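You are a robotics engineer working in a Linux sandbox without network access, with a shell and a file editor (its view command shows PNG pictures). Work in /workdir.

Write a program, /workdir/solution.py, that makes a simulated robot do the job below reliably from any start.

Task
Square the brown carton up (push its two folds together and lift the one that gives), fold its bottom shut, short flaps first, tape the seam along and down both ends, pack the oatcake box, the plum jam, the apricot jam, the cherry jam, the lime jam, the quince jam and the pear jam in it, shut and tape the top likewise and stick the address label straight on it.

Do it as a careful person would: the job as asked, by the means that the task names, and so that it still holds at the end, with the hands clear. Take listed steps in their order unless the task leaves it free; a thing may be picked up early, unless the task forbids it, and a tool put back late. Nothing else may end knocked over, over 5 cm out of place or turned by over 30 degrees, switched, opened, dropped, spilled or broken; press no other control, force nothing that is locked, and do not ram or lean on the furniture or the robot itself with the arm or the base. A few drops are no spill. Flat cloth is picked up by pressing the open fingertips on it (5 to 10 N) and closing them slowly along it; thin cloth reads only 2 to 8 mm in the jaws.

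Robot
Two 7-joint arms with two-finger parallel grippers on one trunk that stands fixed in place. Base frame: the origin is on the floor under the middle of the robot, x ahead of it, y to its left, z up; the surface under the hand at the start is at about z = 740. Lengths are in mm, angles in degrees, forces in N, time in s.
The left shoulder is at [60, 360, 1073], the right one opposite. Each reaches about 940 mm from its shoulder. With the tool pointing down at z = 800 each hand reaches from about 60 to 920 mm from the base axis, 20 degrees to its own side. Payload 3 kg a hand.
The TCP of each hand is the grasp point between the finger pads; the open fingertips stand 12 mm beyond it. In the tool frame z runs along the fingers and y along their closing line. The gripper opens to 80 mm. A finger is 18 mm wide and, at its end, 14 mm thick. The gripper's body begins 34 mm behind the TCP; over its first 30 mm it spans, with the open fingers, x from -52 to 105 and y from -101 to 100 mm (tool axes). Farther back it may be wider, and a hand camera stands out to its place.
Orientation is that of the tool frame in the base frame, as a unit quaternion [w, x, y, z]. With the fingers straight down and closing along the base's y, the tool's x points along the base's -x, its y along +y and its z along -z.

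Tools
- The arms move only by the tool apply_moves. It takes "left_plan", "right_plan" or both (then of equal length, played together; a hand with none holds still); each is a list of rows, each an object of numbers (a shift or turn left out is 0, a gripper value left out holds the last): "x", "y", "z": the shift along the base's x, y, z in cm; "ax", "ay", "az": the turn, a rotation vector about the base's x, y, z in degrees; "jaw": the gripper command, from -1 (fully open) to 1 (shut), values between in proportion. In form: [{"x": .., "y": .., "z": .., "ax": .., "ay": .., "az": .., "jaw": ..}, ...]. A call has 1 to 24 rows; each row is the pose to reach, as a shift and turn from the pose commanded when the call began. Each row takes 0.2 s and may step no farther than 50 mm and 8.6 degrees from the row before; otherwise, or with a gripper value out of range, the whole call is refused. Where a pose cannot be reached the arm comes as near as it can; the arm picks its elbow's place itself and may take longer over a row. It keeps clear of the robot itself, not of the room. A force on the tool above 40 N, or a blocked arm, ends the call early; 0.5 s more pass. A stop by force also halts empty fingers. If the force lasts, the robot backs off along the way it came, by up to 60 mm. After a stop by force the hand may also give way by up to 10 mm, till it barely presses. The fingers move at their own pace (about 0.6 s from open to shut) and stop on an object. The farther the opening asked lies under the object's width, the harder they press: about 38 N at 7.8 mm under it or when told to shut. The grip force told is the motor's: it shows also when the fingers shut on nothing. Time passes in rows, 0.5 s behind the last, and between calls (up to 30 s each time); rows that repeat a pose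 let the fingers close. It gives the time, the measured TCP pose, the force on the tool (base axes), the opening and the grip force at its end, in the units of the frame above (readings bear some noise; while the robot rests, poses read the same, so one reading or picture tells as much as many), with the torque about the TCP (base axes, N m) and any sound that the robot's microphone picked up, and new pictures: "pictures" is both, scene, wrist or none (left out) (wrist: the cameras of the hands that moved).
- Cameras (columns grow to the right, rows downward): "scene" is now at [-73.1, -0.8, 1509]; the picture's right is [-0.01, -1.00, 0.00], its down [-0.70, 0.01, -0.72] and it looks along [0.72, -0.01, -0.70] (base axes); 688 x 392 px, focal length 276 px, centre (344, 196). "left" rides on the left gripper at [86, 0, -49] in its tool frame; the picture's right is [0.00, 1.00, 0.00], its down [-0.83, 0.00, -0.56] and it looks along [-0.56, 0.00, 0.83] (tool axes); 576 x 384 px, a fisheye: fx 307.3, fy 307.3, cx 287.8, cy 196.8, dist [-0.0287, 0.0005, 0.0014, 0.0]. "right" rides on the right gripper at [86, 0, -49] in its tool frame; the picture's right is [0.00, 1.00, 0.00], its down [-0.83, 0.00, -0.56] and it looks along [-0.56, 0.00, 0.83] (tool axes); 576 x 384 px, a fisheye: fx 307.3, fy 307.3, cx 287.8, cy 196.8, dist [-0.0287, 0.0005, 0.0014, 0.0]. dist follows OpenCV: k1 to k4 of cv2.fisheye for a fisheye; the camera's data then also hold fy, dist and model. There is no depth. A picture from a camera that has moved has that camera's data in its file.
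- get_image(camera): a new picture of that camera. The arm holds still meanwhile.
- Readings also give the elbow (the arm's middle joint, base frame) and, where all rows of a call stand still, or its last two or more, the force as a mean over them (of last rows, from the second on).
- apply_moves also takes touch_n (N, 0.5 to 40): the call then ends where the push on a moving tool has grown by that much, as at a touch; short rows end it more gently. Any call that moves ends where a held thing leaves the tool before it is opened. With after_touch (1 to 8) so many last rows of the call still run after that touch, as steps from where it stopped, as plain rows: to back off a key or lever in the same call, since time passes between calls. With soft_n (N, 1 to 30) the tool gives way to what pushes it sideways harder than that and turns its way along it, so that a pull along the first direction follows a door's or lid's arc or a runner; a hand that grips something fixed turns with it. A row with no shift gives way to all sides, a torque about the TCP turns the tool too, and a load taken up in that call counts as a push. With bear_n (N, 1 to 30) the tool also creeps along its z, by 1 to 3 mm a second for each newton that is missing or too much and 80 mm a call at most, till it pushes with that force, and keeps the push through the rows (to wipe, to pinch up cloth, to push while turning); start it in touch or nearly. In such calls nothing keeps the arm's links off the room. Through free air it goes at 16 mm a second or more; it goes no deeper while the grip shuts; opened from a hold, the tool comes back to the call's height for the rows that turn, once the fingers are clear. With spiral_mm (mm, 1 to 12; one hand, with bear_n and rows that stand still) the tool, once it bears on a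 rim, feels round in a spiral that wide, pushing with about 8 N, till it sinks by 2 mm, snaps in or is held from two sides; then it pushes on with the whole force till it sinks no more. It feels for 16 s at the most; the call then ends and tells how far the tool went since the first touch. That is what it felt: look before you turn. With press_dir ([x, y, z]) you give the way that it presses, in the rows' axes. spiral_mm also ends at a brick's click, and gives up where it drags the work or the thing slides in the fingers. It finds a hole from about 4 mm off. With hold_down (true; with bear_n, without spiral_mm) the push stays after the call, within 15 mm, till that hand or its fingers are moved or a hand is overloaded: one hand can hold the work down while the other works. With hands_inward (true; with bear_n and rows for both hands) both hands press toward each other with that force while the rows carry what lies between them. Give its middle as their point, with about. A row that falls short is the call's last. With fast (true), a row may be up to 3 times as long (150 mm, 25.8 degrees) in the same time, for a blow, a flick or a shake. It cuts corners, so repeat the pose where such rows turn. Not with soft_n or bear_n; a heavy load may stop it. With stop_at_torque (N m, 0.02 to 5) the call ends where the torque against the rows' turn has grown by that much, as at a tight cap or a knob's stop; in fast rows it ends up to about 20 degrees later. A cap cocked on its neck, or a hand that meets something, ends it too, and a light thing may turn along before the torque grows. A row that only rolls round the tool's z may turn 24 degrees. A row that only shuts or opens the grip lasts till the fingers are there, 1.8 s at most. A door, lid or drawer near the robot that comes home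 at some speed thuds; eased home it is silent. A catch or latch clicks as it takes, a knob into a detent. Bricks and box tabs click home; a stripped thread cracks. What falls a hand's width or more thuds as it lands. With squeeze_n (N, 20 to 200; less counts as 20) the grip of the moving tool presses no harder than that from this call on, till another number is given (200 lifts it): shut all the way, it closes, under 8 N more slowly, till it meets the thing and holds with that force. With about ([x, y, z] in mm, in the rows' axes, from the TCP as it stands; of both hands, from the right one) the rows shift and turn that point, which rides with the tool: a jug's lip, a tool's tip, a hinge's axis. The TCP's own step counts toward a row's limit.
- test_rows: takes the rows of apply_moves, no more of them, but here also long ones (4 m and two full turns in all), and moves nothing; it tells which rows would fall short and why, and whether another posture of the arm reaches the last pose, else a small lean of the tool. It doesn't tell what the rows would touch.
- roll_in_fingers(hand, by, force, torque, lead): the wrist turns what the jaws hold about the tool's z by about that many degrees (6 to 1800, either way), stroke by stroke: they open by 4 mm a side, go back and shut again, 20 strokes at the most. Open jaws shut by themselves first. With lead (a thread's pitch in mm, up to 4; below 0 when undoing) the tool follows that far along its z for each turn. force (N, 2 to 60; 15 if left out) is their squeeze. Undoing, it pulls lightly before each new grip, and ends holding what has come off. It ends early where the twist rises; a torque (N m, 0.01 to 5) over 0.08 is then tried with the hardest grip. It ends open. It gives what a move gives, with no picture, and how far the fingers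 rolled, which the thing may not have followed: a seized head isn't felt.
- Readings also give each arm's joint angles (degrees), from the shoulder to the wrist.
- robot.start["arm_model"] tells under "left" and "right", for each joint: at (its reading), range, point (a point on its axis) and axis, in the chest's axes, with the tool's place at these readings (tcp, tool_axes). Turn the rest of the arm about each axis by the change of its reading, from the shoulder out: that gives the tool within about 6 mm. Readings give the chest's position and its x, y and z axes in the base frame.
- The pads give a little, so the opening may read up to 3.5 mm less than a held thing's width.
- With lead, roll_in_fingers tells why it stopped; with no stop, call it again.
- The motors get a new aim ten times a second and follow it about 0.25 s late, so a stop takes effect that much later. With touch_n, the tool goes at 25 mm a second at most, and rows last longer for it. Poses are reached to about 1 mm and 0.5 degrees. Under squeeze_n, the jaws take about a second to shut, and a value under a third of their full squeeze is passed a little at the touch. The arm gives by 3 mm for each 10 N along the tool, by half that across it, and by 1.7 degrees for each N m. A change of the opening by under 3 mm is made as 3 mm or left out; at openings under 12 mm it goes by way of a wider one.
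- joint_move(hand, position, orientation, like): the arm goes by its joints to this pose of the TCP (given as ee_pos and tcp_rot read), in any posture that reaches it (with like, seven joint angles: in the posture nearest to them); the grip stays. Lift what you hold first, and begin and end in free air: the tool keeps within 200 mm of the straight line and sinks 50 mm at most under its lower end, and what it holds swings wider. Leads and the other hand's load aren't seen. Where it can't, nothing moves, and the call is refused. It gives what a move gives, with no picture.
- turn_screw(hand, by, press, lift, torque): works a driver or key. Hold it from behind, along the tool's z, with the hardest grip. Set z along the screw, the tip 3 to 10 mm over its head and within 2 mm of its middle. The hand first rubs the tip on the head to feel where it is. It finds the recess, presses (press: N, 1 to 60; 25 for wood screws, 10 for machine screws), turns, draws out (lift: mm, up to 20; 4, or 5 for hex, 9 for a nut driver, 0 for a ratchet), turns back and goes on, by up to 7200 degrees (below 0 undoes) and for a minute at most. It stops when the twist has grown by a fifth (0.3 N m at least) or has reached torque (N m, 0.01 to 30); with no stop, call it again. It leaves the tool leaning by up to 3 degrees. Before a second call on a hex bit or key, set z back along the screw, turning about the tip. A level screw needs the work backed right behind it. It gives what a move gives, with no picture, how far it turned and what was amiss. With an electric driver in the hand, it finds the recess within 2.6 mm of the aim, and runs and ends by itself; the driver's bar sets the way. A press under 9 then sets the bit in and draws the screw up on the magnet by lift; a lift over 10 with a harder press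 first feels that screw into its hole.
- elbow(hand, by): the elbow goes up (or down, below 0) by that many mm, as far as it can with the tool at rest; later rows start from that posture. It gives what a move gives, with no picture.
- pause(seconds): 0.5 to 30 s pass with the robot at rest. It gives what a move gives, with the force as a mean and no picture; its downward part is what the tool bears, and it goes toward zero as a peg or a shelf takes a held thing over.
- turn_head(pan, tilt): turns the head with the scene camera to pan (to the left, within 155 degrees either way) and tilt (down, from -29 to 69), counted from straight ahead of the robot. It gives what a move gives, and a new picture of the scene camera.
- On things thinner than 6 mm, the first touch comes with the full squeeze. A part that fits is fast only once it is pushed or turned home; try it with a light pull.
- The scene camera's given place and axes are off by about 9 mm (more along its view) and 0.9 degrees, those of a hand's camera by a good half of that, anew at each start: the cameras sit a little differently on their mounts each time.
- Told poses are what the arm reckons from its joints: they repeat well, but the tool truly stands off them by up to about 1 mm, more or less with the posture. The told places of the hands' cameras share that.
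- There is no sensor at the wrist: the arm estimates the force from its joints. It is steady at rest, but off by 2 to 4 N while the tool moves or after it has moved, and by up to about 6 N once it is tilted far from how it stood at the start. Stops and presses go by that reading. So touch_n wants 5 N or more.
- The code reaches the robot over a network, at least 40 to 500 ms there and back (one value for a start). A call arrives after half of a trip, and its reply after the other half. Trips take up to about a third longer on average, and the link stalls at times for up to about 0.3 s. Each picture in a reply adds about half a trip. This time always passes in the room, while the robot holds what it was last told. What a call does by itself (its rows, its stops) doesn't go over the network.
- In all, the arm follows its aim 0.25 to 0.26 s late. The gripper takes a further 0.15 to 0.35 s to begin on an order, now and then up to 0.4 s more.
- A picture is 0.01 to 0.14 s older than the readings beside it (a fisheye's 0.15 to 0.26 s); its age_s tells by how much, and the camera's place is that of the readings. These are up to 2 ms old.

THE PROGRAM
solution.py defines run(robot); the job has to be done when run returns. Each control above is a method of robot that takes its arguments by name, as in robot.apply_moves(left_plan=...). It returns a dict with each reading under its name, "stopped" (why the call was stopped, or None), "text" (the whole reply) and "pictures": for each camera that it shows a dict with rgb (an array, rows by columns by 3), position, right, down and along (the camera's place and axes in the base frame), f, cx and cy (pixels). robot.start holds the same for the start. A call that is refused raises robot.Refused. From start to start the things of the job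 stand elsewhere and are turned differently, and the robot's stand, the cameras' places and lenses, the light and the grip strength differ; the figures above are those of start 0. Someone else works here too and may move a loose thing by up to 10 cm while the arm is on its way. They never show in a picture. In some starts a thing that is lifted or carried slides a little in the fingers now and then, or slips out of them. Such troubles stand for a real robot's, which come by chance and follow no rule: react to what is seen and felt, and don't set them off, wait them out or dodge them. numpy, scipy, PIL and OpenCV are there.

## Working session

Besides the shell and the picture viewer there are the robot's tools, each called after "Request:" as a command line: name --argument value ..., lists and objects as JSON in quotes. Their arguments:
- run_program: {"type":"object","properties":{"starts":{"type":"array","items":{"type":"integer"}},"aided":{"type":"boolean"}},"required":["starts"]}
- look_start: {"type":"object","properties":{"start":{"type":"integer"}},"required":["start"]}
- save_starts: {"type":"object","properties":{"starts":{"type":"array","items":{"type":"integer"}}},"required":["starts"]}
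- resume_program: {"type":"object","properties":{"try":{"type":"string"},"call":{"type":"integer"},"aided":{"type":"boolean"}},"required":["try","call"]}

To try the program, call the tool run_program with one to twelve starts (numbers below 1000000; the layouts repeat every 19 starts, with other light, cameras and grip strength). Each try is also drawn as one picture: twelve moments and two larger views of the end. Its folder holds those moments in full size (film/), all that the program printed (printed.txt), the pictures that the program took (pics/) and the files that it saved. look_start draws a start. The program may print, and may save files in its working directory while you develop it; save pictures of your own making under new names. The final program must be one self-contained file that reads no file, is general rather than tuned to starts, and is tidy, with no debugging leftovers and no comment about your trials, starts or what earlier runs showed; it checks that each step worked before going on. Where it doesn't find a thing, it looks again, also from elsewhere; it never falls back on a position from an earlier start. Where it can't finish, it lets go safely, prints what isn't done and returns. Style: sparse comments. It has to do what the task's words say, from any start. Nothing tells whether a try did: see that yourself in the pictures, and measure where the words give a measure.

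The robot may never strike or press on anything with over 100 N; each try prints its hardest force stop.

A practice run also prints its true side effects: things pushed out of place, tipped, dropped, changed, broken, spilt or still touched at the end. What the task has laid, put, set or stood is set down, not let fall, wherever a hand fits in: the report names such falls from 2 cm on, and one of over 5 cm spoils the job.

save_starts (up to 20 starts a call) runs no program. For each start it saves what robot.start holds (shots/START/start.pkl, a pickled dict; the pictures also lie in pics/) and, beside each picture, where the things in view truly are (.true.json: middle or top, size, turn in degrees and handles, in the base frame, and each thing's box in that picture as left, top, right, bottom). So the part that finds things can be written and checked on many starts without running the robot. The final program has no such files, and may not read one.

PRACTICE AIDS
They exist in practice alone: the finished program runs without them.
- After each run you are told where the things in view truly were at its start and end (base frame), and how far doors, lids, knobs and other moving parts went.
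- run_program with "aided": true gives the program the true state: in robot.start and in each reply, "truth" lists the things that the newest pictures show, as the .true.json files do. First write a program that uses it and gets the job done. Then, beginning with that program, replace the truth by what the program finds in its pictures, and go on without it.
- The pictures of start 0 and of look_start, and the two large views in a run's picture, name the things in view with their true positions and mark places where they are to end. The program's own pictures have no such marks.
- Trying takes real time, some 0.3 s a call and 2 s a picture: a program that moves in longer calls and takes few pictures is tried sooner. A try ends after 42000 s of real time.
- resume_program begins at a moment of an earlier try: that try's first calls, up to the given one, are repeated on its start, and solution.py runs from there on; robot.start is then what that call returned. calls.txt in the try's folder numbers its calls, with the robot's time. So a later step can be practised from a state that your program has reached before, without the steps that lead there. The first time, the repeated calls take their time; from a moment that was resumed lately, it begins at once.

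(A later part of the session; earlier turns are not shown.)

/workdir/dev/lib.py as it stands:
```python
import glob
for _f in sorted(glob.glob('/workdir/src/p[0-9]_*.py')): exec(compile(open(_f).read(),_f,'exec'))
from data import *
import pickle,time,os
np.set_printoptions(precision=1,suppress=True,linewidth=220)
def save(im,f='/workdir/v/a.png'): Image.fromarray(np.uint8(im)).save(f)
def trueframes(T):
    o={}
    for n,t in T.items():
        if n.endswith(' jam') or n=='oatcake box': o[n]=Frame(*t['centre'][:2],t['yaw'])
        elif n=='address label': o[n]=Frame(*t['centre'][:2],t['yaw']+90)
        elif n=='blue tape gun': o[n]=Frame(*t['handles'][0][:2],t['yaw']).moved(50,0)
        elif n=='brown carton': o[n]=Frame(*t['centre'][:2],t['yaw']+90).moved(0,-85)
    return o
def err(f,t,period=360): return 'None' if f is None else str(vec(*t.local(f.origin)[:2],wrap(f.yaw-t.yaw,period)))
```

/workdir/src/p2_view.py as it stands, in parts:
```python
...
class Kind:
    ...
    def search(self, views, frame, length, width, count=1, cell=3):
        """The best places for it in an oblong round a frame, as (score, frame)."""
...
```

```bash
cd /workdir/src; cat p1_core.py; cat go.sh; cat dbg.py
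```

```text
"""Squares a flat carton, shuts and tapes its bottom, packs it, shuts and tapes its top, labels it."""
from collections import namedtuple
from contextlib import suppress
from itertools import product

import cv2
import numpy as np
from scipy.optimize import least_squares, linear_sum_assignment
from scipy.spatial.transform import Rotation

LEFT, RIGHT = 'left', 'right'
SIDES = {LEFT: 1, RIGHT: -1}
TABLE = 740.0


class Trouble(Exception):
    """A step did not work."""


class Stopped(Trouble):
    """A move ended early."""


class Slipped(Trouble):
    """What a hand held has left it."""


def require(condition, complaint):
    if not condition:
        raise Trouble(complaint)


# ---------------------------------------------------------------- geometry

def vec(*values):
    return np.array(values, float)


def norm(v):
    return float(np.linalg.norm(v))


def unit(v):
    return np.asarray(v, float) / norm(v)


def cos(degrees):
    return np.cos(np.radians(degrees))


def sin(degrees):
    return np.sin(np.radians(degrees))


def bearing(v):
    return float(np.degrees(np.arctan2(v[1], v[0])))


def wrap(angle, period=360, about=0):
    return (angle - about + period / 2) % period - period / 2 + about


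def turn(rotvec):
    return Rotation.from_rotvec(np.radians(rotvec)).as_matrix()


def rotvec(R):
    return np.degrees(Rotation.from_matrix(R).as_rotvec())


def Rx(angle):
    return turn(vec(angle, 0, 0))


def Ry(angle):
    return turn(vec(0, angle, 0))


def Rz(angle):
    return turn(vec(0, 0, angle))


def tool(z, x):
    """The orientation with the fingers along z and the hand's camera on the side of x."""
    z = unit(z)
    x = unit(vec(*x) - z * (z @ x))
    return np.c_[x, np.cross(z, x), z]


DOWN = tool((0, 0, -1), (-1, 0, 0))
UP = vec(0, 0, 1)


class Frame:
    """A place and a turn on the table; heights stay those of the base frame."""

    def __init__(self, x, y, yaw):
        self.x, self.y, self.yaw = float(x), float(y), float(yaw)
        self.origin, self.R = vec(x, y, 0), Rz(yaw)

    def at(self, *p):
        return self.origin + self.R @ vec(*p)

    def points(self, P):
        return self.origin + P @ self.R.T

    def local(self, P):
        return (P - self.origin) @ self.R

    def pose(self, p, R, *more):
        return (self.at(*p), self.R @ R, *more)

    def moved(self, x, y, yaw=0):
        return Frame(*self.at(x, y, 0)[:2], self.yaw + yaw)

    def distance(self, other):
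        return norm(self.origin - other.origin)


BASE = Frame(0, 0, 0)


# ---------------------------------------------------------------- arms

class Arm:
    """Kinematics of one arm, for many postures at once."""

    def __init__(self, model, chest):
        self.zero = vec(*model['at'])
        self.low, self.high = np.array(model['range']).T
        self.points = np.array(model['point']) + chest
        self.axes = np.array([unit(a) for a in model['axis']])
        self.tcp = vec(*model['tcp']) + chest
        self.R = Rotation.from_matrix(np.array(model['tool_axes']).T).as_matrix()

    def forward(self, q):
        R, t = np.tile(np.eye(3), (len(q), 1, 1)), np.zeros((len(q), 3))
        points, axes = [], []
        for point, axis, angle in zip(self.points, self.axes, (q - self.zero).T):
            points.append(R @ point + t)
            axes.append(R @ axis)
            R = R @ turn(angle[:, None] * axis)
            t = points[-1] - R @ point
        return R @ self.tcp + t, R @ self.R, np.stack(points, 1), np.stack(axes, 1)

    def follow(self, q, p, R, rounds=3):
        """Goes to the poses by the least joint motion, as the robot does. Gives joints and miss."""
        for i in range(rounds + 1):
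            tcp, now, points, axes = self.forward(q)
            error = np.c_[p - tcp, np.radians(rotvec(R @ now.transpose(0, 2, 1))) * 300]
            if i == rounds:
                return q, np.linalg.norm(error, axis=1)
            Jt = np.radians(np.concatenate([np.cross(axes, tcp[:, None] - points), axes * 300], 2))
            for _ in range(2):
                step = (Jt @ np.linalg.solve(Jt.transpose(0, 2, 1) @ Jt + .05 * np.eye(6), error[..., None]))[..., 0]
                Jt = Jt * ~((q <= self.low) & (step < 0) | (q >= self.high) & (step > 0))[..., None]
            step *= np.minimum(1, 15 / (abs(step).max(1, keepdims=True) + 1e-9))
            q = np.clip(q + step, self.low, self.high)

    def slack(self, q):
        """Degrees to the nearest joint limit; a stretched elbow counts as one."""
        return np.minimum(np.minimum(q - self.low, self.high - q).min(1), q[:, 3] - 32)

    def links(self, q):
        """Balls round elbow and wrist: their middles and radii."""
        tcp, R, P, X = self.forward(q)
        bend = P[:, 4] + 384 * X[:, 4] * np.sign(((P[:, 3] - P[:, 4]) * X[:, 4]).sum(1))[:, None]
        return (np.stack([P[:, 2], bend, P[:, 3] + 60 * X[:, 3], P[:, 3] - 60 * X[:, 3],
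                          P[:, 4] + 65 * X[:, 5], P[:, 4] - 65 * X[:, 5], tcp - 240 * R[..., 2]], 1),
                vec(75, 75, 72, 72, 60, 60, 58))


YAW_MIDDLE = {LEFT: -53, RIGHT: 57}


def lean_and_yaw(hand, R):
    axis = np.cross(-UP, R[:, 2])
    lean = axis / max(norm(axis), 1e-9) * np.degrees(np.arctan2(norm(axis), -R[2, 2]))
    return vec(*lean[:2], wrap(bearing(-(turn(-lean) @ R)[:, 0]), about=YAW_MIDDLE[hand]))


def swing(hand, start, end):
    """Poses from start to end that turn the wrist the way its last joint can go."""
    a, b = lean_and_yaw(hand, start[1]), lean_and_yaw(hand, end[1])
    count = int(max(norm(end[0] - start[0]) / 44, norm(b - a) / 7)) + 1
    share = np.arange(1, count + 1)[:, None] / count
    v = a + (b - a) * share
    return list(zip(start[0] + (end[0] - start[0]) * share, turn(v * (1, 1, 0)) @ turn(v * UP) @ DOWN))


def subdivide(paths, step, degrees):
    """Cuts paths of waypoints (position, orientation[, opening]) into short rows that run together."""
    rows, last = [], [path[0] for path in paths]
    for stops in list(zip(*paths))[1:]:
        goals = [(*w, *old[len(w):]) for w, old in zip(stops, last)]
        moves = [(w[0] - old[0], rotvec(w[1] @ old[1].T)) for w, old in zip(goals, last)]
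        count = int(max(max(norm(d) / step, norm(r) / degrees) for d, r in moves)) + 1
        for share in np.arange(1, count + 1) / count:
            rows.append([(old[0] + d * share, turn(r * share) @ old[1], *w[2:])
                         for old, (d, r), w in zip(last, moves, goals)])
        last = goals
    return rows


class Bot:
    """Moves the hands through waypoints."""

    def __init__(self, robot):
        self.robot, self.state = robot, robot.start
        self.aim = {h: self.pose(h) for h in SIDES}
        self.opening = {h: self.width(h) for h in SIDES}

    def pose(self, hand):
        w, x, y, z = self.state[hand + '_tcp_rot']
        return vec(*self.state[hand + '_ee_pos']), Rotation.from_quat([x, y, z, w]).as_matrix()

    def joints(self, hand):
        return vec(*self.state[hand + '_joint angles'])

    def force(self, hand):
        return vec(*self.state[hand + '_contact_force'])

    def torque(self, hand):
        return vec(*self.state[hand + '_wrist_torque'])

    def width(self, hand):
        return self.state[hand + '_gripper_width']

    def play(self, paths, frame=BASE, step=40, degrees=7, rest=0, **options):
        """Plays a path for each hand, together, and rests some rows at the end."""
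        count = max(map(len, paths.values()))
        rows = subdivide([[(*self.aim[h], self.opening[h])] + [frame.pose(*w) for w in (path + path[-1:] * count)[:count]]
                          for h, path in paths.items()], step, degrees)
        rows += rows[-1:] * rest
        for part in np.array_split(np.arange(len(rows)), -(-len(rows) // 24)):
            self.send(dict(zip(paths, zip(*(rows[i] for i in part)))), options)

    def send(self, rows, options):
        for h in rows:
            p0, R0 = self.aim[h]
            options = {**options, h + '_plan': [
                dict(zip(('x', 'y', 'z', 'ax', 'ay', 'az', 'jaw'),
                         map(float, (*(p - p0) / 10, *rotvec(R @ R0.T), np.clip(1 - w / 40, -1, 1)))))
                for p, R, w in rows[h]]}
        self.state = self.robot.apply_moves(**options)
        short = 'out of reach' in self.state['text']
        for h in rows:
            self.aim[h] = self.pose(h) if self.state['stopped'] or short else rows[h][-1][:2]
            self.opening[h] = rows[h][-1][2]
        self.check_stop()
        if short and max(norm(self.pose(h)[0] - rows[h][-1][0]) for h in rows) > 8:
            raise Trouble('a pose is out of reach')

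    def rest(self):
        """Lets the arms come to rest in free air. A stop leaves their aim unsure; now it is where they stand."""
        self.state = self.robot.pause(seconds=.5)
        self.aim = {h: self.pose(h) for h in SIDES}

    def check_stop(self):
        why = self.state['stopped']
        if why:
            raise Slipped('a thing slipped out of the fingers') if 'left the tool' in why else Stopped(why.split(';')[0])

    def shift(self, shifts, frame=BASE, **options):
        """Moves hands by one or more offsets from where they are aimed."""
        self.play({h: [(self.aim[h][0] + frame.R @ d, self.aim[h][1]) for d in np.atleast_2d(ds)]
                   for h, ds in shifts.items()}, **options)

    def grip(self, hand, opening, **options):
        self.play({hand: [(*self.aim[hand], opening)]}, rest=1, **options)
        return self.width(hand)

    def feel(self, hand, places, newtons=7):
        """Goes slowly to one or more places, and tells whether a touch ended the move."""
        try:
            self.play({hand: [(p, self.aim[hand][1]) for p in np.atleast_2d(places)]}, step=5, touch_n=newtons)
        except Stopped:
            return True
        return False

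    def press(self, hands, push, newtons, stiffness, reach):
        """Creeps along each hand's way till push() reads this force. Gives the distance gone."""
        gone = 0
        for _ in range(6):
            step = np.clip((newtons - push()) / stiffness, max(-4, -reach - gone), min(4, reach - gone))
            if abs(newtons - push()) < max(2, newtons / 7) or abs(step) < .2:
                break
            self.shift({h: way * step for h, way in hands.items()}, step=3, rest=2)
            gone += step
        return gone

    def reposture(self, hand, p, R, like):
        x, y, z, w = Rotation.from_matrix(R).as_quat()
        self.state = self.robot.joint_move(hand=hand, position=[float(v) for v in p], like=[float(v) for v in like],
                                           orientation=[float(v) for v in (w, x, y, z)])
        self.aim[hand] = self.pose(hand)
        self.check_stop()


#!/bin/bash
# go.sh ORACLE first last [run]   builds the dev solution; with a run, embeds that run's state for the first step
cd /workdir/src
python3 - "$@" <<'P' > /tmp/x_run.py
import sys,glob,base64
o,first,last=sys.argv[1:4]; print('ORACLE =',bool(int(o)))
if len(sys.argv)>4:
    f=glob.glob(f'/workdir/runs/{sys.argv[4]}/state{first}_*.pkl')[0]; n=int(f[:-4].split('_')[-1]); print('resume at call',n,file=sys.stderr)
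    print(f'import base64\ndef run(robot): drive(robot,{first},{last},base64.b64decode({base64.b64encode(open(f,"rb").read())!r}),{n})')
else: print(f'def run(robot): drive(robot,{first},{last})')
P
./mk.sh dbg.py $EXTRA /tmp/x_run.py
# ---- development only
import json, sys, time, pickle, traceback, os, copy
np.set_printoptions(precision=1,suppress=True,linewidth=220)
class Spy:
    def __init__(s,r,n=0): s.r=r; s.start=r.start; s.Refused=r.Refused; s.n=n; s.tag=''; s.truth={}; s.T={}; s.log=open('log.jsonl','w')
    def say(s,*a):
        s.log.write(json.dumps(dict(call='say',n=s.n,tag=s.tag,text=' '.join(map(str,a))))+'\n'); s.log.flush()
    def __getattr__(s,name):
        f=getattr(s.r,name)
        def call(**k):
            try: out=f(**k)
            except s.Refused as e: s.say('REFUSED',name,e); raise
            s.n+=1
            rec={a:v for a,v in out.items() if a not in('pictures','text')}; rec.update(n=s.n,call=name,tag=s.tag)
            fr=[x for x in traceback.extract_stack()[:-1] if x.filename.endswith('solution.py')]
            rec['where']='>'.join(f'{x.name}:{x.lineno}' for x in fr if x.name not in('run','<lambda>','send','<module>','<listcomp>','drive'))
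            note=' / '.join(l for l in out['text'].split('\n') if l.strip() and not l.startswith(('time_s','left_','right_','chest','head','truth','stops so far','picture')) and 'joints allow' not in l)
            rec['note']=note
            if name=='get_image':
                s.truth[k['camera']]={t['name']:t for t in out.get('truth') or []}; s.T.update(s.truth[k['camera']]); p=out['pictures'][k['camera']]
                rec['camera']=k['camera']; rec['pic']={a:v for a,v in p.items() if a!='rgb'}
                rec['file']=f"p{s.n:03d}_{k['camera']}.png"; cv2.imwrite(rec['file'],np.asarray(p['rgb'])[...,::-1]); rec['note']=''
            else: rec.pop('truth',None)
            s.log.write(json.dumps(rec,default=lambda a:np.asarray(a).tolist())+'\n'); s.log.flush()
            return out
        return call
def oracle(T,shape,angles,old):
    C={k[13:]:v for k,v in T.items() if k.startswith('brown carton')}
    ang=[C[k]['now'] if 'back' not in k else 180-C[k]['now'] for k in ('left wall','right wall','back wall') if k in C]
    W={k:vec(*C[k]['centre']) for k in ('left wall','right wall') if k in C}
    if len(W)==2: c=(W['left wall']+W['right wall'])/2; f=Frame(*c[:2],bearing(W['left wall']-W['right wall'])-90)
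    else:
        k=next(iter(W)); ax=[C[n]['axis'] for n in C if n.endswith('flap') and n.startswith(('left','right'))]
        yaw=wrap(bearing(ax[0]),180) if ax else old.yaw
        f=Frame(*W[k][:2],yaw).moved(0,-122 if k[0]=='l' else 122)
    if shape is lying: return f,ang[:1],ang[:1]
    part=' bottom flap' if shape is BOTTOM_UP else ' top flap'
    names=('left','right')+(('back','front') if shape is BOTTOM_UP else ('front','back'))
    return f,[C[n+part]['now'] if n+part in C else a for n,a in zip(names,angles)],ang[:1]
ORACLE=False
def trueframe(T,thing):
    n={'label':'address label','tape gun':'blue tape gun','flat carton':'brown carton'}.get(thing.name,thing.name)
    if n not in T: return None
    t=T[n]
    if thing.kind is LABEL: return Frame(*t['centre'][:2],t['yaw']+90)
    if thing.kind is GUN: return Frame(*t['handles'][0][:2],t['yaw']).moved(50,0)
    if thing.kind is FLAT: return Frame(*t['centre'][:2],t['yaw']+90).moved(0,-85)
    return Frame(*t['centre'][:2],t['yaw'])
class DevJob(Job):
    def refind(s,thing,views,*a):
        old=thing.frame; ok=Job.refind(s,thing,views,*a); t=trueframe(s.robot.T,thing); f=thing.frame
        e=None if t is None else vec(*t.local(f.origin)[:2],0 if thing.kind is JAR else wrap(f.yaw-t.yaw,180))
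        s.robot.say('REFIND' if not ok or f.distance(old)>5 or e is not None and abs(e).max()>2.5 else 'refind',thing.name,ok,'moved',round(f.distance(old),1),'err',e); return ok
    def fit_carton(s,shape,angles,choices=()):
        r=s.robot; T={}
        for h in SIDES: T.update(r.truth.get(h,{}))
        try: tr=oracle(T,shape,angles,s.carton.frame) if T else None
        except Exception: tr=None
        got=Job.fit_carton(s,shape,angles,choices)
        d=lambda f:(round(f.x,1),round(f.y,1),round(f.yaw,1))
        r.say('CARTON',{lying:'lying',TOP_UP:'top',BOTTOM_UP:'bottom'}[shape],2,'guess',d(s.carton.frame),[round(a) for a in angles],'got',d(got[0]),[round(a) for a in got[1]],round(float(got[2]),2),*(('true',d(tr[0]),[round(a) for a in tr[1]],tr[2]) if tr else ()))
        return got
def freeze(job):
    K={JAR:'JAR',BOX:'BOX',LABEL:'LABEL',GUN:'GUN',FLAT:'FLAT'}
    class P(pickle.Pickler):
        def persistent_id(s,o):
            if isinstance(o,Kind): return K[o]
            if o is job.robot: return 'robot'
            if isinstance(o,type) and o.__name__ in globals() and globals()[o.__name__] is o and o.__module__!='numpy' and not o.__module__.startswith('scipy'): return o.__name__
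    import io; f=io.BytesIO(); st=job.bot.state; job.bot.state=None; job.views=[]; P(f).dump(job); job.bot.state=st; return f.getvalue()
def thaw(data,robot):
    class U(pickle.Unpickler):
        def persistent_load(s,k): return robot if k=='robot' else globals()[k]
    import io; job=U(io.BytesIO(data)).load(); job.bot.state=robot.start; return job
def drive(robot,first=0,last=99,state=None,n=0):
    r=Spy(robot,n); job=DevJob(r) if state is None else thaw(state,r); t0=time.time()
    for i,(name,step) in enumerate(job.steps()):
        if not first<=i<=last: continue
        r.tag=name; r.say('STEP',i,name,'wall',round(time.time()-t0))
        if i: open(f'state{i}_{r.n}.pkl','wb').write(freeze(job))
        try: step()
        except Exception as e:
            w='>'.join(f'{x.name}:{x.lineno}' for x in traceback.extract_tb(e.__traceback__)[1:])
            print('FAIL',i,name,r.n,w,repr(e)[:300]); r.say('FAIL',w,repr(e)); 
            for h in SIDES: r.get_image(camera=h)
            return job
        if i==0: r.say('THINGS',[(t.name[:5],round(t.frame.x),round(t.frame.y),round(t.frame.yaw)) for t in job.bot.things],'table',round(job.bot.table.x),round(job.bot.table.y),round(job.bot.table.yaw,1),job.bot.half_width)
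    open(f'state{i+1 if last==99 else last+1}_{r.n}.pkl','wb').write(freeze(job))
    print('done',r.n,round(time.time()-t0)); return job
```

```bash
cd /workdir/src; cat p2_view.py
```

```text
# ---------------------------------------------------------------- cameras

def ramp(value, zero, one):
    return np.clip((value - zero) / (one - zero), 0, 1)


def log_colours(rgb):
    """Redness and blueness against green, and brightness."""
    r, g, b = np.log(cv2.GaussianBlur(rgb, (0, 0), .7) + 3).transpose(2, 0, 1)
    return np.dstack([r - g, b - g, g])


def table_colour(picture):
    """The largest greenish surface in a picture; all colours are judged against it."""
    colours = log_colours(cv2.blur(np.asarray(picture['rgb'], np.float32), (5, 5))).reshape(-1, 3)
    colours = colours[colours[:, 2] > 3.8]
    green = np.median(colours[colours[:, 0] < np.percentile(colours[:, 0], 8)], 0)
    for _ in range(4):
        green = np.median(colours[(abs(colours - green)[:, :2] < .05).all(1)], 0)
    return green


COLOURS = {
    'green': lambda r, b, light: ramp(abs(r), .11, .06) * ramp(b, .12, .06) * ramp(light, -1.5, -1.2),
    'solid': lambda r, b, light: ramp(np.hypot(r, b), .08, .16),
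    'gold': lambda r, b, light: np.maximum(ramp(r, .14, .26) * ramp(b, -.3, -.42) * ramp(b, -1.05, -.9),
                                           ramp(light, .45, .6) * ramp(b - r, -.08, -.2)),
    'yellow': lambda r, b, light: ramp(r, .1, .22) * ramp(b, -.75, -.98),
    'brown': lambda r, b, light: ramp(r - b / 2, .2, .36) * ramp(b, -.95, -.75),
    'blue': lambda r, b, light: ramp(b - r / 2, .22, .42),
    'white': lambda r, b, light: ramp(light, -.05, .25) * ramp(b, -.02, .05) * ramp(r, .03, .1),
}


class View:
    """A picture with its camera; mount is the camera's true shift and turn from its told place."""

    def __init__(self, picture, green, mount):
        self.rgb = np.asarray(picture['rgb'], np.float32)
        self.colours = (log_colours(self.rgb) - green).astype(np.float32)
        self.fields = {}
        self.focal = vec(picture['f'], picture.get('fy', picture['f']))
        self.centre = vec(picture['cx'], picture['cy'])
        self.dist = picture['dist'] if picture.get('model') == 'fisheye' else None
        self.told = vec(*picture['position']), Rotation.from_matrix(
            np.c_[picture['right'], picture['down'], picture['along']]).as_matrix()
        self.seat(mount)
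        self.clear = np.ones(self.rgb.shape[:2], np.float32)
        if self.dist is not None:
            v, u = np.indices(self.clear.shape)
            off = abs(u - self.centre[0])
            self.clear[(v > self.centre[1] + 58) & (off > 75) | (np.hypot(off, v - self.centre[1]) > 310)] = 0

    def seat(self, mount):
        self.position = self.told[0] + self.told[1] @ mount[:3]
        self.axes = self.told[1] @ turn(mount[3:])

    def bend(self, t):
        return 1 + sum(k * t ** (2 * i + 2) for i, k in enumerate(self.dist))

    def project(self, P):
        Q = (P - self.position) @ self.axes
        if self.dist is None:
            return self.centre + self.focal * Q[..., :2] / np.maximum(Q[..., 2:], 1e-6)
        r = np.hypot(Q[..., :1], Q[..., 1:2]) + 1e-9
        t = np.arctan2(r, Q[..., 2:])
        return self.centre + self.focal * Q[..., :2] * t * self.bend(np.minimum(t, 1.4)) / r

    def rays(self, pixels):
        flat = (pixels - self.centre) / self.focal
        t = r = np.linalg.norm(flat, axis=-1, keepdims=True) + 1e-9
        for _ in range(4):
            t = r / self.bend(t)
        return np.concatenate([flat / r * np.sin(t), np.cos(t)], -1) @ self.axes.T

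    def field(self, colour):
        if colour not in self.fields:
            self.fields[colour] = COLOURS[colour](*self.colours.transpose(2, 0, 1)).astype(np.float32)
        return self.fields[colour]

    def edges(self, pixels, outward, colour, reach):
        """Where a colour ends along these lines in the picture, and how clearly."""
        steps = np.arange(-reach - 4, reach + 4.1, .5)
        lines = pixels[:, None] + outward[:, None] * steps[:, None]
        profile = sample(self.field(colour), lines)
        drop = cv2.filter2D(profile, -1, vec(*[1] * 6, 0, 0, 0, *[-1] * 6)[None] / 6) - abs(steps) / reach / 12
        drop[:, abs(steps) > reach] = -1
        rough = drop.argmax(1)
        rows = np.arange(len(pixels))
        change = np.linalg.norm(np.gradient(cv2.blur(sample(self.rgb, lines), (3, 1)), axis=1), axis=2)
        weights = change ** 3 * np.exp(-((steps - steps[rough, None]) / 2) ** 2) + 1e-9
        found = pixels + outward * ((weights @ steps) / weights.sum(1))[:, None]
        return found, drop[rows, rough] * sample(self.clear, found[None])[0]


def sample(image, pixels):
    pixels = pixels.astype(np.float32)
    return cv2.remap(image, pixels[..., 0], pixels[..., 1], cv2.INTER_LINEAR)


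def overhead(views, colour, frame, xs, ys, z):
    """A map of one colour at one height, the mean of all views, and where it is seen at all."""
    P = frame.points(np.dstack([*np.meshgrid(xs, ys), np.full((len(ys), len(xs)), z)]))
    total, seen = 0, 0
    for view in views:
        pixels, rays = view.project(P), view.position - P
        weight = sample(view.clear, pixels) * ramp(rays[..., 2] / np.linalg.norm(rays, axis=2), .2, .9) ** 2
        total, seen = total + weight * sample(view.field(colour), pixels), seen + weight
    return (total / np.maximum(seen, 1e-3)).astype(np.float32), seen > 1e-3


def normals(view, P, along, out):
    """The picture's unit directions across an edge, pointing to the side of out."""
    pixels = view.project(P)
    across = (view.project(P + along) - pixels) @ np.array([[0, 1], [-1, 0]])
    across *= np.sign(((view.project(P + out) - pixels) * across).sum(1, keepdims=True))
    return pixels, across / (np.linalg.norm(across, axis=1, keepdims=True) + 1e-9)


# ---------------------------------------------------------------- things on the table

def disc(x, y, z, radius):
    N = np.array([vec(cos(a), sin(a), 0) for a in range(0, 360, 10)])
    return vec(x, y, z) + radius * N, N


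def oblong(x, y, z, length, width, trim=5):
    P, N = [], []
    for angle, half, side in ((0, length, width), (90, width, length), (180, length, width), (270, width, length)):
        for t in np.linspace(trim - side / 2, side / 2 - trim, max(3, min(24, int(side / 5)))):
            P.append(vec(x, y, z) + Rz(angle) @ vec(half / 2, t, 0))
            N.append(Rz(angle)[:, 0])
    return np.array(P), np.array(N)


class Kind:
    """How a thing looks from above (rims of one colour) and the room it takes.

    A rim that is not flat counts only where it faces away from the camera.
    A block is (x, y, half length, half width, corner radius, top)."""

    def __init__(self, name, colour, rims, flat, yaws, blocks):
        self.name, self.colour, self.rims, self.yaws, self.blocks = name, colour, rims, yaws, blocks
        self.P, self.N = (np.concatenate(parts) for parts in zip(*rims))
        self.rim = np.concatenate([np.full(len(rim[0]), k) for k, rim in enumerate(rims)])
        self.flat = np.array(flat)[self.rim]
        self.top = self.P[:, 2].mean()

    def stencil(self, yaw, cell):
        half = int(np.linalg.norm(self.P[:, :2], axis=1).max() / cell) + 6
        mask = np.zeros((2 * half + 1,) * 2, np.uint8)
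        for P, _ in self.rims:
            cv2.fillPoly(mask, [np.int32(((P @ Rz(yaw).T)[:, :2] / cell + half) * 16)], 1, shift=4)
        inner = cv2.erode(mask, np.ones((3, 3)))
        ring = cv2.dilate(mask, np.ones((9, 9))) - cv2.dilate(mask, np.ones((3, 3)))
        return (inner / inner.sum() - ring / ring.sum()).astype(np.float32)

    def scores(self, views, frame, xs, ys):
        plan, _ = overhead(views, self.colour, frame, xs, ys, self.top)
        return np.array([cv2.filter2D(plan, -1, self.stencil(yaw, xs[1] - xs[0]), borderType=cv2.BORDER_CONSTANT)
                         for yaw in self.yaws])

    def search(self, views, frame, length, width, count=1, cell=3):
        """The best places for it in an oblong round a frame, as (score, frame)."""
        xs, ys = np.arange(-length / 2, length / 2, cell), np.arange(-width / 2, width / 2, cell)
        scores, found = self.scores(views, frame, xs, ys), []
        for _ in range(count):
            k, j, i = np.unravel_index(scores.argmax(), scores.shape)
            found.append((float(scores[k, j, i]), frame.moved(xs[i], ys[j], self.yaws[k])))
            scores[:, np.hypot(*np.meshgrid(xs - xs[i], ys - ys[j])) < 42] = -1
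        return found

    def sightings(self, view, frame, reach):
        """Rim points with the pixels where they are seen; which points these are, and which were looked for."""
        P, N = frame.points(self.P), self.N @ frame.R.T
        pixels, outward = normals(view, P, np.cross(UP, N), N)
        rays = P - view.position
        rays /= np.linalg.norm(rays, axis=1, keepdims=True)
        due = (self.flat | ((rays * N).sum(1) > -.05)) & (rays[:, 2] < -.3) & (sample(view.clear, pixels[None])[0] > .9)
        found, strength = view.edges(pixels, outward, self.colour, reach)
        good = due & (strength > .4)
        return (self.P[good], found[good], outward[good]), good, due

    def fit(self, views, frame, reaches=(10, 5, 3)):
        """Moves a frame onto the rims in the pictures. Gives it, or None unless each rim matches."""
        for reach in reaches:
            seen, good, due = zip(*(self.sightings(view, frame, reach) for view in views))
            if np.sum(good) < 8:
                return None
            result = least_squares(
                lambda x: np.concatenate([misses(view, frame.moved(*x), *s) for view, s in zip(views, seen)]),
                np.zeros(3 if len(self.yaws) > 1 else 2), loss='cauchy', f_scale=reach / 4)
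            frame = frame.moved(*result.x)
        on, near, wanted = self.rim[np.nonzero(good)[1]], abs(result.fun) < 2.2, self.rim[np.nonzero(due)[1]]
        return frame if all(near[on == k].sum() > max(4, (wanted == k).sum() / 2) for k in range(len(self.rims))) else None


class Fallen(Kind):
    """A jar on its side, with its lid toward x: a solid oblong that ends in a bar of gold."""

    def scores(self, *args):
        return np.minimum(super().scores(*args), FALLEN_LID.scores(*args))


def misses(view, frame, P, found, outward):
    return ((view.project(frame.points(P)) - found) * outward).sum(1)


JAR_TOP, BOX_TOP, LABEL_TOP = TABLE + 64, TABLE + 60, TABLE + 75
JAR = Kind('jar', 'gold', [disc(0, 0, JAR_TOP, 22.1)], [False], [0], [(0, 0, 0, 0, 25, JAR_TOP)])
FALLEN = Fallen('jar', 'solid', [oblong(3, 0, TABLE + 25, 56, 44)], [True], range(-180, 180, 6), [(0, 0, 32, 25, 0, TABLE + 50)])
FALLEN_LID = Kind('lid', 'gold', [oblong(28, 0, TABLE + 25, 10, 40, 1)], [True], FALLEN.yaws, [])
BOX = Kind('oatcake box', 'yellow', [oblong(0, 0, BOX_TOP, 100, 40)], [False], range(-90, 90, 5),
           [(0, 0, 50, 20, 0, BOX_TOP)])
LABEL = Kind('label', 'white', [oblong(0, 0, LABEL_TOP, 114, 76)], [True], range(-90, 90, 5),
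             [(26, 0, 59, 60, 0, LABEL_TOP), (0, 0, 57, 38, 0, LABEL_TOP)])
STUCK_LABEL = Kind('label', 'white', [oblong(0, 0, TABLE + 105, 114, 76)], [True], range(-90, 90, 5), [])
GUN = Kind('tape gun', 'blue', [oblong(-44.4, 0, TABLE + 43.7, 131, 21, 7), disc(79, 27, TABLE + 55, 37)], [False, True],
           range(-180, 180, 5),
           [(-46, 0, 64, 11, 0, TABLE + 45), (79, 26, 0, 0, 55, TABLE + 58), (155, -25, 30, 10, 12, TABLE + 55)])
FLAT = Kind('flat carton', 'brown', [oblong(0, 0, TABLE + 9, 268, 410)], [False], range(-60, 60, 2),
            [(0, 0, 136, 205, 0, TABLE + 14)])


class Thing:
    fallen = False

    def __init__(self, kind, frame):
        self.kind, self.frame, self.name, self.blocks = kind, frame, kind.name, kind.blocks

    def corners(self):
        return np.array([(x + i * (length + radius * .85), y + j * (width + radius * .85), z)
                         for x, y, length, width, radius, top in self.blocks
                         for i in (-1, 0, 1) for j in (-1, 0, 1) for z in (TABLE, top)])

    def gap(self, P):
        Q = self.frame.local(P)
        gap = np.inf
        for x, y, length, width, radius, top in self.blocks:
            beside = np.linalg.norm(np.maximum(abs(Q[..., :2] - (x, y)) - (length, width), 0), axis=-1) - radius
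            over = Q[..., 2] - top
            gap = np.minimum(gap, np.where((beside > 0) & (over > 0), np.hypot(beside, over), np.maximum(beside, over)))
        return gap


def find_table(views):
    """The frame at the middle of the table's near edge, with x into the table, and its half width."""
    xs, ys = np.arange(-200, 1500, 5), np.arange(-1300, 1300, 5)
    plan, _ = overhead(views, 'green', BASE, xs, ys, TABLE)
    mask = cv2.morphologyEx(np.uint8(cv2.blur(plan, (3, 3)) > .5), cv2.MORPH_OPEN, np.ones((7, 7)))
    _, parts, stats, _ = cv2.connectedComponentsWithStats(mask)
    j, i = np.nonzero((stats[:, cv2.CC_STAT_AREA] > 1500)[parts] & (mask > 0))
    if not len(i):
        raise Trouble('no table in sight')
    P = np.c_[xs[i], ys[j], 0 * i]
    rect = cv2.minAreaRect(np.float32(P[:, :2]))
    frame = Frame(0, 0, wrap(rect[2], 90, about=bearing(rect[0])))
    low, high = frame.local(P).min(0), frame.local(P).max(0)
    return frame.moved(low[0], (low[1] + high[1]) / 2), (high[1] - low[1]) / 2


def calibrate(views, jars):
    """Finds how each hand's camera sits on its mount from the jars' lids, seen from all sides."""
    hands = list(views)
    spread = np.tile(vec(4, 4, 4, .4, .4, .4), len(hands))
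    x = np.r_[0 * spread, np.ravel([(f.x, f.y) for f in jars])]

    def place(x):
        for hand, mount in zip(hands, x[:len(spread)].reshape(-1, 6)):
            for view in views[hand]:
                view.seat(mount)
        return [Frame(*xy, 0) for xy in x[len(spread):].reshape(-1, 2)]

    def residuals(x):
        frames = place(x)
        return np.concatenate([x[:len(spread)] / spread] + [misses(view, frames[k], *s) / 2 for view, k, s in seen])

    seen = []
    for view in sum(views.values(), []):
        for k, rough in enumerate(jars):
            score, frame = JAR.search([view], rough, 96, 96)[0]
            frame = JAR.fit([view], frame) if score > .5 and frame.distance(rough) < 22 else None
            if frame is not None:
                seen.append((view, k, JAR.sightings(view, frame, 3)[0]))
    for scale in (5, .7):
        x = least_squares(residuals, x, loss='cauchy', f_scale=scale, x_scale='jac').x
    place(x)
    return dict(zip(hands, x[:len(spread)].reshape(-1, 6)))


JAMS = {'plum': (.30, .08, -1.35), 'apricot': (.42, -.40, -.83), 'cherry': (.53, -.03, -1.15),
        'lime': (-.03, -.40, -.64), 'quince': (.60, -.16, -.96), 'pear': (.19, -.41, -.42)}


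def name_jams(views, jars):
    """Names the jars by the colour under their lids, and gives them in the order of packing."""
    costs = []
    for jar in jars:
        P, N = disc(jar.frame.x, jar.frame.y, JAR_TOP - 19, 24)
        colours = [np.mean(list(JAMS.values()), 0)]
        for view in views:
            rays = (view.position - P) / np.linalg.norm(view.position - P, axis=1, keepdims=True)
            pixels = view.project(P)[None]
            seen = ((rays * N).sum(1) > .4) & (rays[:, 2] > .55) & (sample(view.clear, pixels)[0] > .9)
            colours += list(sample(view.colours, pixels)[0][seen])
        costs.append((((np.median(colours, 0) - list(JAMS.values())) * (1, 1, .4)) ** 2).sum(1))
    jars = [jars[i] for i in linear_sum_assignment(np.transpose(costs))[1]]
    for jar, name in zip(jars, JAMS):
        jar.name = name + ' jam'
    return jars
```

```bash
cd /workdir; cat dev/t49.py; cat dev/t6.py; python3 dev/t49.py 090; ls runs | tail -20
```

```text
import json,glob,sys,re,numpy as np
for f in sorted(glob.glob(f'/workdir/runs/{sys.argv[1]}*/log.jsonl')):
    src=open(f.replace('log.jsonl','solution.py')).read().split('\n'); legs={}
    def flush():
        if 'end' in legs:
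            t=np.array(legs['down'][-1]['right_contact_force']); F=lambda k,i=-1:np.array(legs[k][i]['right_contact_force'])-t; W=lambda k:legs[k][-1]['right_gripper_width']
            print(f[14:25],legs['down'][0]['tag'][11:14],'grip %.0f'%legs['down'][0]['right_finger_force'],'z %.0f'%legs['down'][-1]['right_ee_pos'][2],'meet %.1f up %.1f | top %.1f %.1f %.1f %.1f | corner %.1f end %.1f | w %.1f %.1f %.1f'%(-F('meet')[1],-F('up',0)[1],F('up')[2],F('first')[2],F('second',0)[2],F('second')[2],F('corner')[1],F('end')[1],W('meet'),W('corner'),W('cut')),'torque',np.round(np.array(legs['meet'][-1]['right_wrist_torque'])-legs['down'][-1]['right_wrist_torque'],2),[k for k in legs if any('snap' in r['note'] for r in legs[k])])
        legs.clear()
    for r in map(json.loads,open(f)):
        m=re.search(r'run_tape:(\d+)>play',r.get('where',''))
        if m:
            k=re.search(r'play\((\w+)',src[int(m[1])-1])[1]
            if k=='near': flush()
            legs.setdefault(k,[]).append(r)
    flush()
from lib import *
import io
def thaw(run,i):
    f=glob.glob(f'/workdir/runs/{run}/state{i}_*.pkl')[0]
    class U(pickle.Unpickler):
        def persistent_load(s,k): return None if k=='robot' else Job if k=='DevJob' else globals()[k]
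    return U(open(f,'rb')).load()
def view_of(job,p): return View(p,job.green[p['hand']],job.mounts[p['hand']])
def draw(v,P,col=(255,0,0),im=None):
    im=v.rgb.copy()*1.6 if im is None else im
    for u in v.project(P): cv2.circle(im,tuple(np.int32(u*16)),12,col,-1,shift=4)
    return np.clip(im,0,255)
if __name__=='__main__':
  ims=[]
  for run,ns in (('068_start0',(129,)),('068_start3',(140,147))):
    job=thaw(run,1)
    TT={}
    for p in pics(run):
        TT.update(p['truth'])
        if p['rec']['n'] in ns:
            v=view_of(job,p); T=trueframes(TT); g=T['blue tape gun']; ims.append(draw(v,g.points(GUN.P)))
  save(np.hstack(ims))
090_start48 bot grip 40 z 1004 meet 6.9 up 3.3 | top 5.1 6.5 13.2 2.8 | corner 6.1 end 9.3 | w 22.1 22.1 22.1 torque [-0.79  0.15  0.06] []
090_start48 top grip 41 z 954 meet 6.6 up 2.0 | top 6.0 8.0 12.3 3.5 | corner 7.1 end 6.7 | w 22.1 22.1 22.1 torque [-0.96 -0.03  0.22] ['up', 'end']
090_start50 bot grip 20 z 1004 meet 5.5 up 3.3 | top 6.5 6.9 12.0 3.2 | corner 3.3 end 3.0 | w 22.7 23.0 23.8 torque [-0.57 -0.08  0.19] []
090_start50 bot grip 20 z 1004 meet 4.9 up 2.3 | top 7.7 7.3 9.5 3.8 | corner 3.9 end 2.8 | w 22.6 22.7 23.7 torque [-0.55 -0.07 -0.01] []
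090_start58 bot grip 32 z 1004 meet 6.7 up 1.9 | top 1.4 7.8 12.7 3.6 | corner 4.7 end 5.0 | w 22.0 22.1 22.1 torque [-0.65 -0.07  0.15] []
090_start58 top grip 32 z 921 meet 6.5 up 3.3 | top 1.4 7.8 11.6 2.7 | corner 6.2 end 6.3 | w 22.1 22.1 22.1 torque [-0.68  0.08  0.04] ['up', 'end']
090_start59 bot grip 40 z 1004 meet 10.5 up 4.3 | top 5.7 8.5 11.3 4.7 | corner 5.0 end 4.8 | w 22.1 22.1 22.3 torque [-0.83  0.23  0.24] ['cut']
090_start59 top grip 40 z 954 meet 8.9 up 0.2 | top 6.0 5.2 10.5 2.1 | corner 6.7 end 6.8 | w 22.1 22.1 22.1 torque [-1.18 -0.04  0.61] ['up', 'end', 'cut']
090_start60 bot grip 45 z 1004 meet 7.6 up 2.5 | top 1.0 6.3 12.6 5.9 | corner 4.7 end 3.8 | w 22.0 22.0 22.0 torque [-0.79  0.12 -0.03] ['cut']
090_start60 top grip 45 z 920 meet 7.5 up 3.3 | top 6.1 9.2 12.3 5.5 | corner 7.5 end 8.5 | w 22.0 22.0 22.0 torque [-1.01 -0.1  -0.06] ['up', 'end']
090_start63 bot grip 33 z 1004 meet 8.3 up 3.8 | top 6.7 8.9 15.9 5.3 | corner 6.3 end 3.7 | w 22.1 22.1 22.6 torque [-0.7   0.12  0.51] []
090_start63 top grip 33 z 920 meet 6.0 up 3.1 | top 7.4 8.6 13.8 6.2 | corner 7.0 end 6.8 | w 22.1 22.4 22.9 torque [-0.69  0.08 -0.1 ] ['up', 'end']
090_start64 bot grip 30 z 1004 meet 5.4 up 2.2 | top 4.2 9.3 12.8 2.7 | corner 6.0 end 5.3 | w 22.3 22.3 22.8 torque [-0.62  0.08 -0.15] []
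090_start64 top grip 29 z 920 meet 6.7 up 1.8 | top 8.4 9.0 10.2 3.6 | corner 6.1 end 5.4 | w 22.3 22.3 23.0 torque [-0.6   0.12  0.07] ['up', 'end']
090_start66 bot grip 36 z 1004 meet 8.4 up 4.1 | top 6.3 7.2 11.6 4.8 | corner 7.2 end 5.6 | w 22.1 22.1 22.4 torque [-0.74  0.08  0.35] []
090_start66 top grip 36 z 920 meet 8.9 up 4.2 | top 6.6 9.5 11.9 3.2 | corner 8.5 end 8.0 | w 22.1 22.1 22.4 torque [-1.02  0.37  0.2 ] ['up', 'end']
085_start36
086_start19
087_start19
088_start26
089_start39
089_start40
089_start41
089_start44
089_start45
089_start46
089_start47
089_start49
090_start48
090_start50
090_start58
090_start59
090_start60
090_start63
090_start64
090_start66
```

```bash
cd /workdir; python3 - <<'E'
import json,glob
for run in ('090_start50','090_start64','090_start60'):
    rs=[json.loads(l) for l in open(f'runs/{run}/log.jsonl')]
    print(run)
    last=None
    for r in rs:
        if 'left_finger_force' in r:
            k=(round(r['left_finger_force']/3),round(r['right_finger_force']/3))
            if k!=last and r['tag'].startswith(('taping the b','making')): print('  ',r['n'],r['tag'],r['where'][-50:],r['left_finger_force'],r['left_gripper_width'],r['right_finger_force'],r['right_gripper_width'])
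            last=k
E
python3 - <<'E'
import json,glob,re
# max grip per start
seen={}
for f in sorted(glob.glob('/workdir/runs/0[789]*/log.jsonl')):
    s=int(re.search(r'start(\d+)',f)[1]); m=[0,0]
    for l in open(f):
        r=json.loads(l)
        if 'left_finger_force' in r and r['tag'].startswith('taping'):
            m=[max(m[0],r['left_finger_force']),max(m[1],r['right_finger_force'])]
    if m[1]: seen[s]=m
print(sorted((round(v[1]),round(v[0]),s) for s,v in seen.items()))
E
```

```text
090_start50
   26 making room >errand:1476>pick:1326>take:1334>grip:270>play:236 20.2 48.8 0.0 80.0
   27 making room errand:1476>pick:1326>take:1343>shift:266>play:236 0.0 29.4 0.0 80.0
   38 making room >errand:1476>pick:1326>take:1334>grip:270>play:236 20.1 48.3 0.0 80.0
   43 making room _table:1375>put:1357>let_go:1362>grip:270>play:236 0.0 62.2 0.0 80.0
   55 making room >errand:1476>pick:1326>take:1334>grip:270>play:236 20.2 48.2 0.0 80.0
   59 making room _table:1375>put:1357>let_go:1362>grip:270>play:236 0.0 62.1 0.1 80.0
   67 making room >errand:1476>pick:1326>take:1334>grip:270>play:236 0.1 62.1 19.9 49.0
   69 making room 75>put:1350>travel:755>change_posture:779>play:236 0.1 62.1 19.4 49.0
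   70 making room t:1350>travel:755>change_posture:782>reposture:294 0.1 62.1 20.0 49.0
   72 making room :1478>put_on_table:1375>put:1353>feel:276>play:236 0.2 62.1 18.8 48.2
   73 making room _table:1375>put:1357>let_go:1362>grip:270>play:236 0.1 62.1 0.1 62.1
   81 making room >errand:1476>pick:1326>take:1334>grip:270>play:236 0.0 62.1 20.1 49.4
   85 making room _table:1375>put:1357>let_go:1362>grip:270>play:236 0.0 62.1 0.0 63.5
   176 taping the bottom ake_gun:1524>pick:1326>take:1334>grip:270>play:236 0.0 80.0 19.9 22.1
   178 taping the bottom 1406>get_ready:1691>begin:1568>travel:764>play:236 15.7 0.0 19.5 22.1
   179 taping the bottom 1406>get_ready:1691>begin:1568>travel:764>play:236 15.2 0.0 20.5 22.1
   187 taping the bottom :1677>run_tape:1703>begin:1568>travel:764>play:236 0.0 79.5 20.0 22.1
   192 taping the bottom tape:1677>run_tape:1709>play:236 0.1 39.8 19.5 22.7
   193 taping the bottom tape:1677>run_tape:1710>play:236 0.1 39.8 20.2 22.2
   208 taping the bottom tape:1677>run_tape:1722>play:236 0.1 79.7 19.2 23.8
   209 taping the bottom tape:1677>run_tape:1723>play:236 0.0 80.0 20.0 23.8
   214 taping the bottom :1534>put_on_table:1375>put:1353>feel:276>play:236 0.1 80.0 19.3 22.1
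   215 taping the bottom _table:1375>put:1357>let_go:1362>grip:270>play:236 0.1 80.0 0.0 36.0
   228 taping the bottom ake_gun:1524>pick:1326>take:1334>grip:270>play:236 0.1 80.0 19.9 22.1
   230 taping the bottom 1406>get_ready:1691>begin:1568>travel:764>play:236 14.6 0.0 20.1 22.1
   232 taping the bottom _ready:1693>travel:755>change_posture:779>play:236 14.6 0.0 19.4 22.1
   233 taping the bottom _ready:1693>travel:755>change_posture:779>play:236 15.2 0.0 19.7 22.1
   237 taping the bottom >run_tape:1702>handle:1406>get_ready:1696>play:236 15.1 0.0 19.5 22.1
   238 taping the bottom >run_tape:1702>handle:1406>get_ready:1699>play:236 15.1 0.0 20.2 22.1
   239 taping the bottom :1677>run_tape:1703>begin:1568>travel:764>play:236 0.1 79.7 20.0 22.1
   265 taping the bottom _table:1375>put:1357>let_go:1362>grip:270>play:236 0.0 79.7 0.1 36.0
090_start64
   26 making room >errand:1476>pick:1326>take:1334>grip:270>play:236 18.5 39.1 0.1 79.9
   30 making room _table:1375>put:1357>let_go:1362>grip:270>play:236 0.2 53.1 0.0 79.9
   38 making room >errand:1476>pick:1326>take:1334>grip:270>play:236 17.1 49.6 0.0 79.9
   42 making room _table:1375>put:1357>let_go:1362>grip:270>play:236 0.0 63.6 0.1 79.9
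   50 making room >errand:1476>pick:1326>take:1334>grip:270>play:236 0.1 63.6 17.2 48.3
   54 making room _table:1375>put:1357>let_go:1362>grip:270>play:236 0.1 63.6 0.0 62.3
   62 making room >errand:1476>pick:1326>take:1334>grip:270>play:236 0.1 63.6 17.2 48.4
   66 making room _table:1375>put:1357>let_go:1362>grip:270>play:236 0.0 63.6 0.0 62.4
   74 making room >errand:1476>pick:1326>take:1334>grip:270>play:236 0.0 63.6 17.5 49.6
   78 making room _table:1375>put:1357>let_go:1362>grip:270>play:236 0.0 63.6 0.1 63.6
   167 taping the bottom ake_gun:1524>pick:1326>take:1334>grip:270>play:236 0.0 79.9 29.8 22.0
   169 taping the bottom 1406>get_ready:1691>begin:1568>travel:764>play:236 16.8 0.0 28.6 22.0
   178 taping the bottom :1677>run_tape:1703>begin:1568>travel:764>play:236 0.1 79.9 29.0 22.0
   181 taping the bottom tape:1677>run_tape:1705>play:236 1.8 40.0 29.0 22.0
   182 taping the bottom tape:1677>run_tape:1707>play:236 1.5 39.9 29.7 22.0
   187 taping the bottom pe:1677>run_tape:1711>press:288>shift:266>play:236 1.6 39.8 28.8 22.0
   188 taping the bottom tape:1677>run_tape:1713>play:236 0.8 39.6 28.9 22.0
   206 taping the bottom _table:1375>put:1357>let_go:1362>grip:270>play:236 0.0 79.4 0.1 36.0
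090_start60
   26 making room >errand:1476>pick:1326>take:1334>grip:270>play:236 18.4 49.5 0.1 80.1
   32 making room _table:1375>put:1357>let_go:1362>grip:270>play:236 0.0 63.6 0.1 80.1
   40 making room >errand:1476>pick:1326>take:1334>grip:270>play:236 0.1 63.6 18.3 49.1
   46 making room _table:1375>put:1357>let_go:1362>grip:270>play:236 0.1 63.6 0.1 63.1
   54 making room >errand:1476>pick:1326>take:1334>grip:270>play:236 0.1 63.6 17.6 49.5
   58 making room _table:1375>put:1357>let_go:1362>grip:270>play:236 0.0 63.6 0.0 63.6
   66 making room >errand:1476>pick:1326>take:1334>grip:270>play:236 0.1 63.6 18.5 49.1
   70 making room _table:1375>put:1357>let_go:1362>grip:270>play:236 0.0 63.6 0.1 63.1
   162 taping the bottom ake_gun:1524>pick:1326>take:1334>grip:270>play:236 0.1 80.1 45.0 22.0
   202 taping the bottom _table:1375>put:1357>let_go:1362>grip:270>play:236 0.1 79.6 0.1 36.1
[(19, 0, 30), (20, 16, 50), (22, 0, 15), (24, 5, 47), (25, 0, 14), (25, 0, 19), (25, 20, 12), (26, 20, 17), (26, 20, 36), (27, 2, 8), (27, 2, 13), (28, 1, 10), (29, 11, 49), (29, 22, 27), (30, 21, 64), (31, 2, 29), (32, 2, 41), (32, 2, 44), (33, 0, 2), (33, 1, 58), (34, 3, 11), (34, 27, 63), (35, 1, 4), (35, 23, 33), (35, 26, 6), (36, 21, 9), (36, 27, 45), (37, 23, 32), (37, 26, 66), (38, 29, 46), (39, 0, 0), (39, 17, 26), (39, 27, 40), (40, 1, 7), (40, 24, 21), (40, 31, 22), (41, 22, 48), (41, 23, 59), (42, 29, 18), (44, 1, 3), (44, 2, 39), (45, 30, 16), (46, 2, 60), (46, 3, 20), (46, 19, 23)]
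```

```bash
cd /workdir; cat dev/t18.py; ls runs | grep -E 'start(30|50|15|47|14|19|12|17|36|8|13)$'; for p in 08 ; do python3 dev/t49.py $p 2>&1 | grep -E 'grip (1.|2[0-7])'; done
```

```text
from t6 import *
import sys,re
for run in sorted(glob.glob(f'/workdir/runs/{sys.argv[1]}*')):
    run=run.split('/')[-1]; st=sorted(glob.glob(f'/workdir/runs/{run}/state*.pkl')); job=thaw(run,int(st[0].split('state')[1].split('_')[0]))
    PP={p['rec']['n']:p for p in pics(run)}
    for l in open(f'/workdir/runs/{run}/log.jsonl'):
        r=json.loads(l); t=r.get('text','')
        if r['call']=='say' and t.startswith('CARTON') and '[90, 90, 90, 90] got' in t and r['tag'].startswith('taping'):
            f=Frame(*eval(re.search(r'got (\(.*?\))',t)[1])); top=(HIGH_RIM if 'bottom' in t else RIM)+LID; o=[]
            for n,side in ((r['n']-1,1),(r['n'],-1)):
                v=view_of(job,PP[n]); zs=np.arange(2,104,2)
                P=f.points(np.array([[(x,side*124,top-z) for x in (-10,0,10,-50,-42,42,50)] for z in zs])); b=sample(v.colours[...,1],v.project(P))
                d=np.median(b[:,3:],1)-np.median(b[:,:3],1); o.append(''.join('#' if x>.1 else '.' for x in d)+' %.2f'%np.median(d[d>.1]))
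            print(run,r['n'],t.split()[1][:3],*o)
065_start13
067_start13
070_start13
071_start13
072_start13
074_start13
075_start14
075_start15
075_start8
076_start14
077_start14
078_start14
079_start14
080_start14
081_start12
081_start17
082_start12
082_start30
084_start19
084_start30
084_start36
085_start19
085_start36
086_start19
087_start19
089_start47
090_start50
081_start12 bot grip 24 z 1003 meet 5.3 up 1.0 | top 8.3 8.7 12.6 4.5 | corner 6.6 end 4.4 | w 22.2 22.2 22.2 torque [-0.5   0.34  0.29] []
081_start17 bot grip 25 z 1003 meet 5.9 up 2.9 | top 7.2 7.7 13.2 3.4 | corner 4.2 end 4.0 | w 22.2 22.5 23.2 torque [-0.69  0.04  0.  ] []
082_start27 bot grip 27 z 1004 meet 6.3 up 3.5 | top 5.2 6.9 9.7 1.7 | corner 7.2 end 5.9 | w 22.0 22.3 22.7 torque [-0.67  0.14  0.31] []
084_start19 bot grip 25 z 1002 meet 5.9 up 1.1 | top 9.5 9.4 15.7 5.0 | corner 5.8 end 4.2 | w 22.0 22.8 23.4 torque [-0.6   0.14  0.34] []
084_start36 bot grip 25 z 1003 meet 3.1 up 0.6 | top 3.0 5.3 11.9 2.5 | corner 5.7 end 3.1 | w 22.1 22.8 23.5 torque [-0.38  0.   -0.29] []
084_start36 bot grip 25 z 1004 meet 3.5 up 0.4 | top 5.3 8.1 10.9 0.9 | corner 5.0 end 3.4 | w 22.1 22.8 23.5 torque [-0.66 -0.23 -0.12] []
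084_start36 top grip 25 z 920 meet 8.0 up 3.0 | top 5.8 4.8 10.5 2.5 | corner 4.2 end 1.6 | w 22.3 22.6 23.3 torque [-0.62 -0.14  0.41] ['up', 'end']
```

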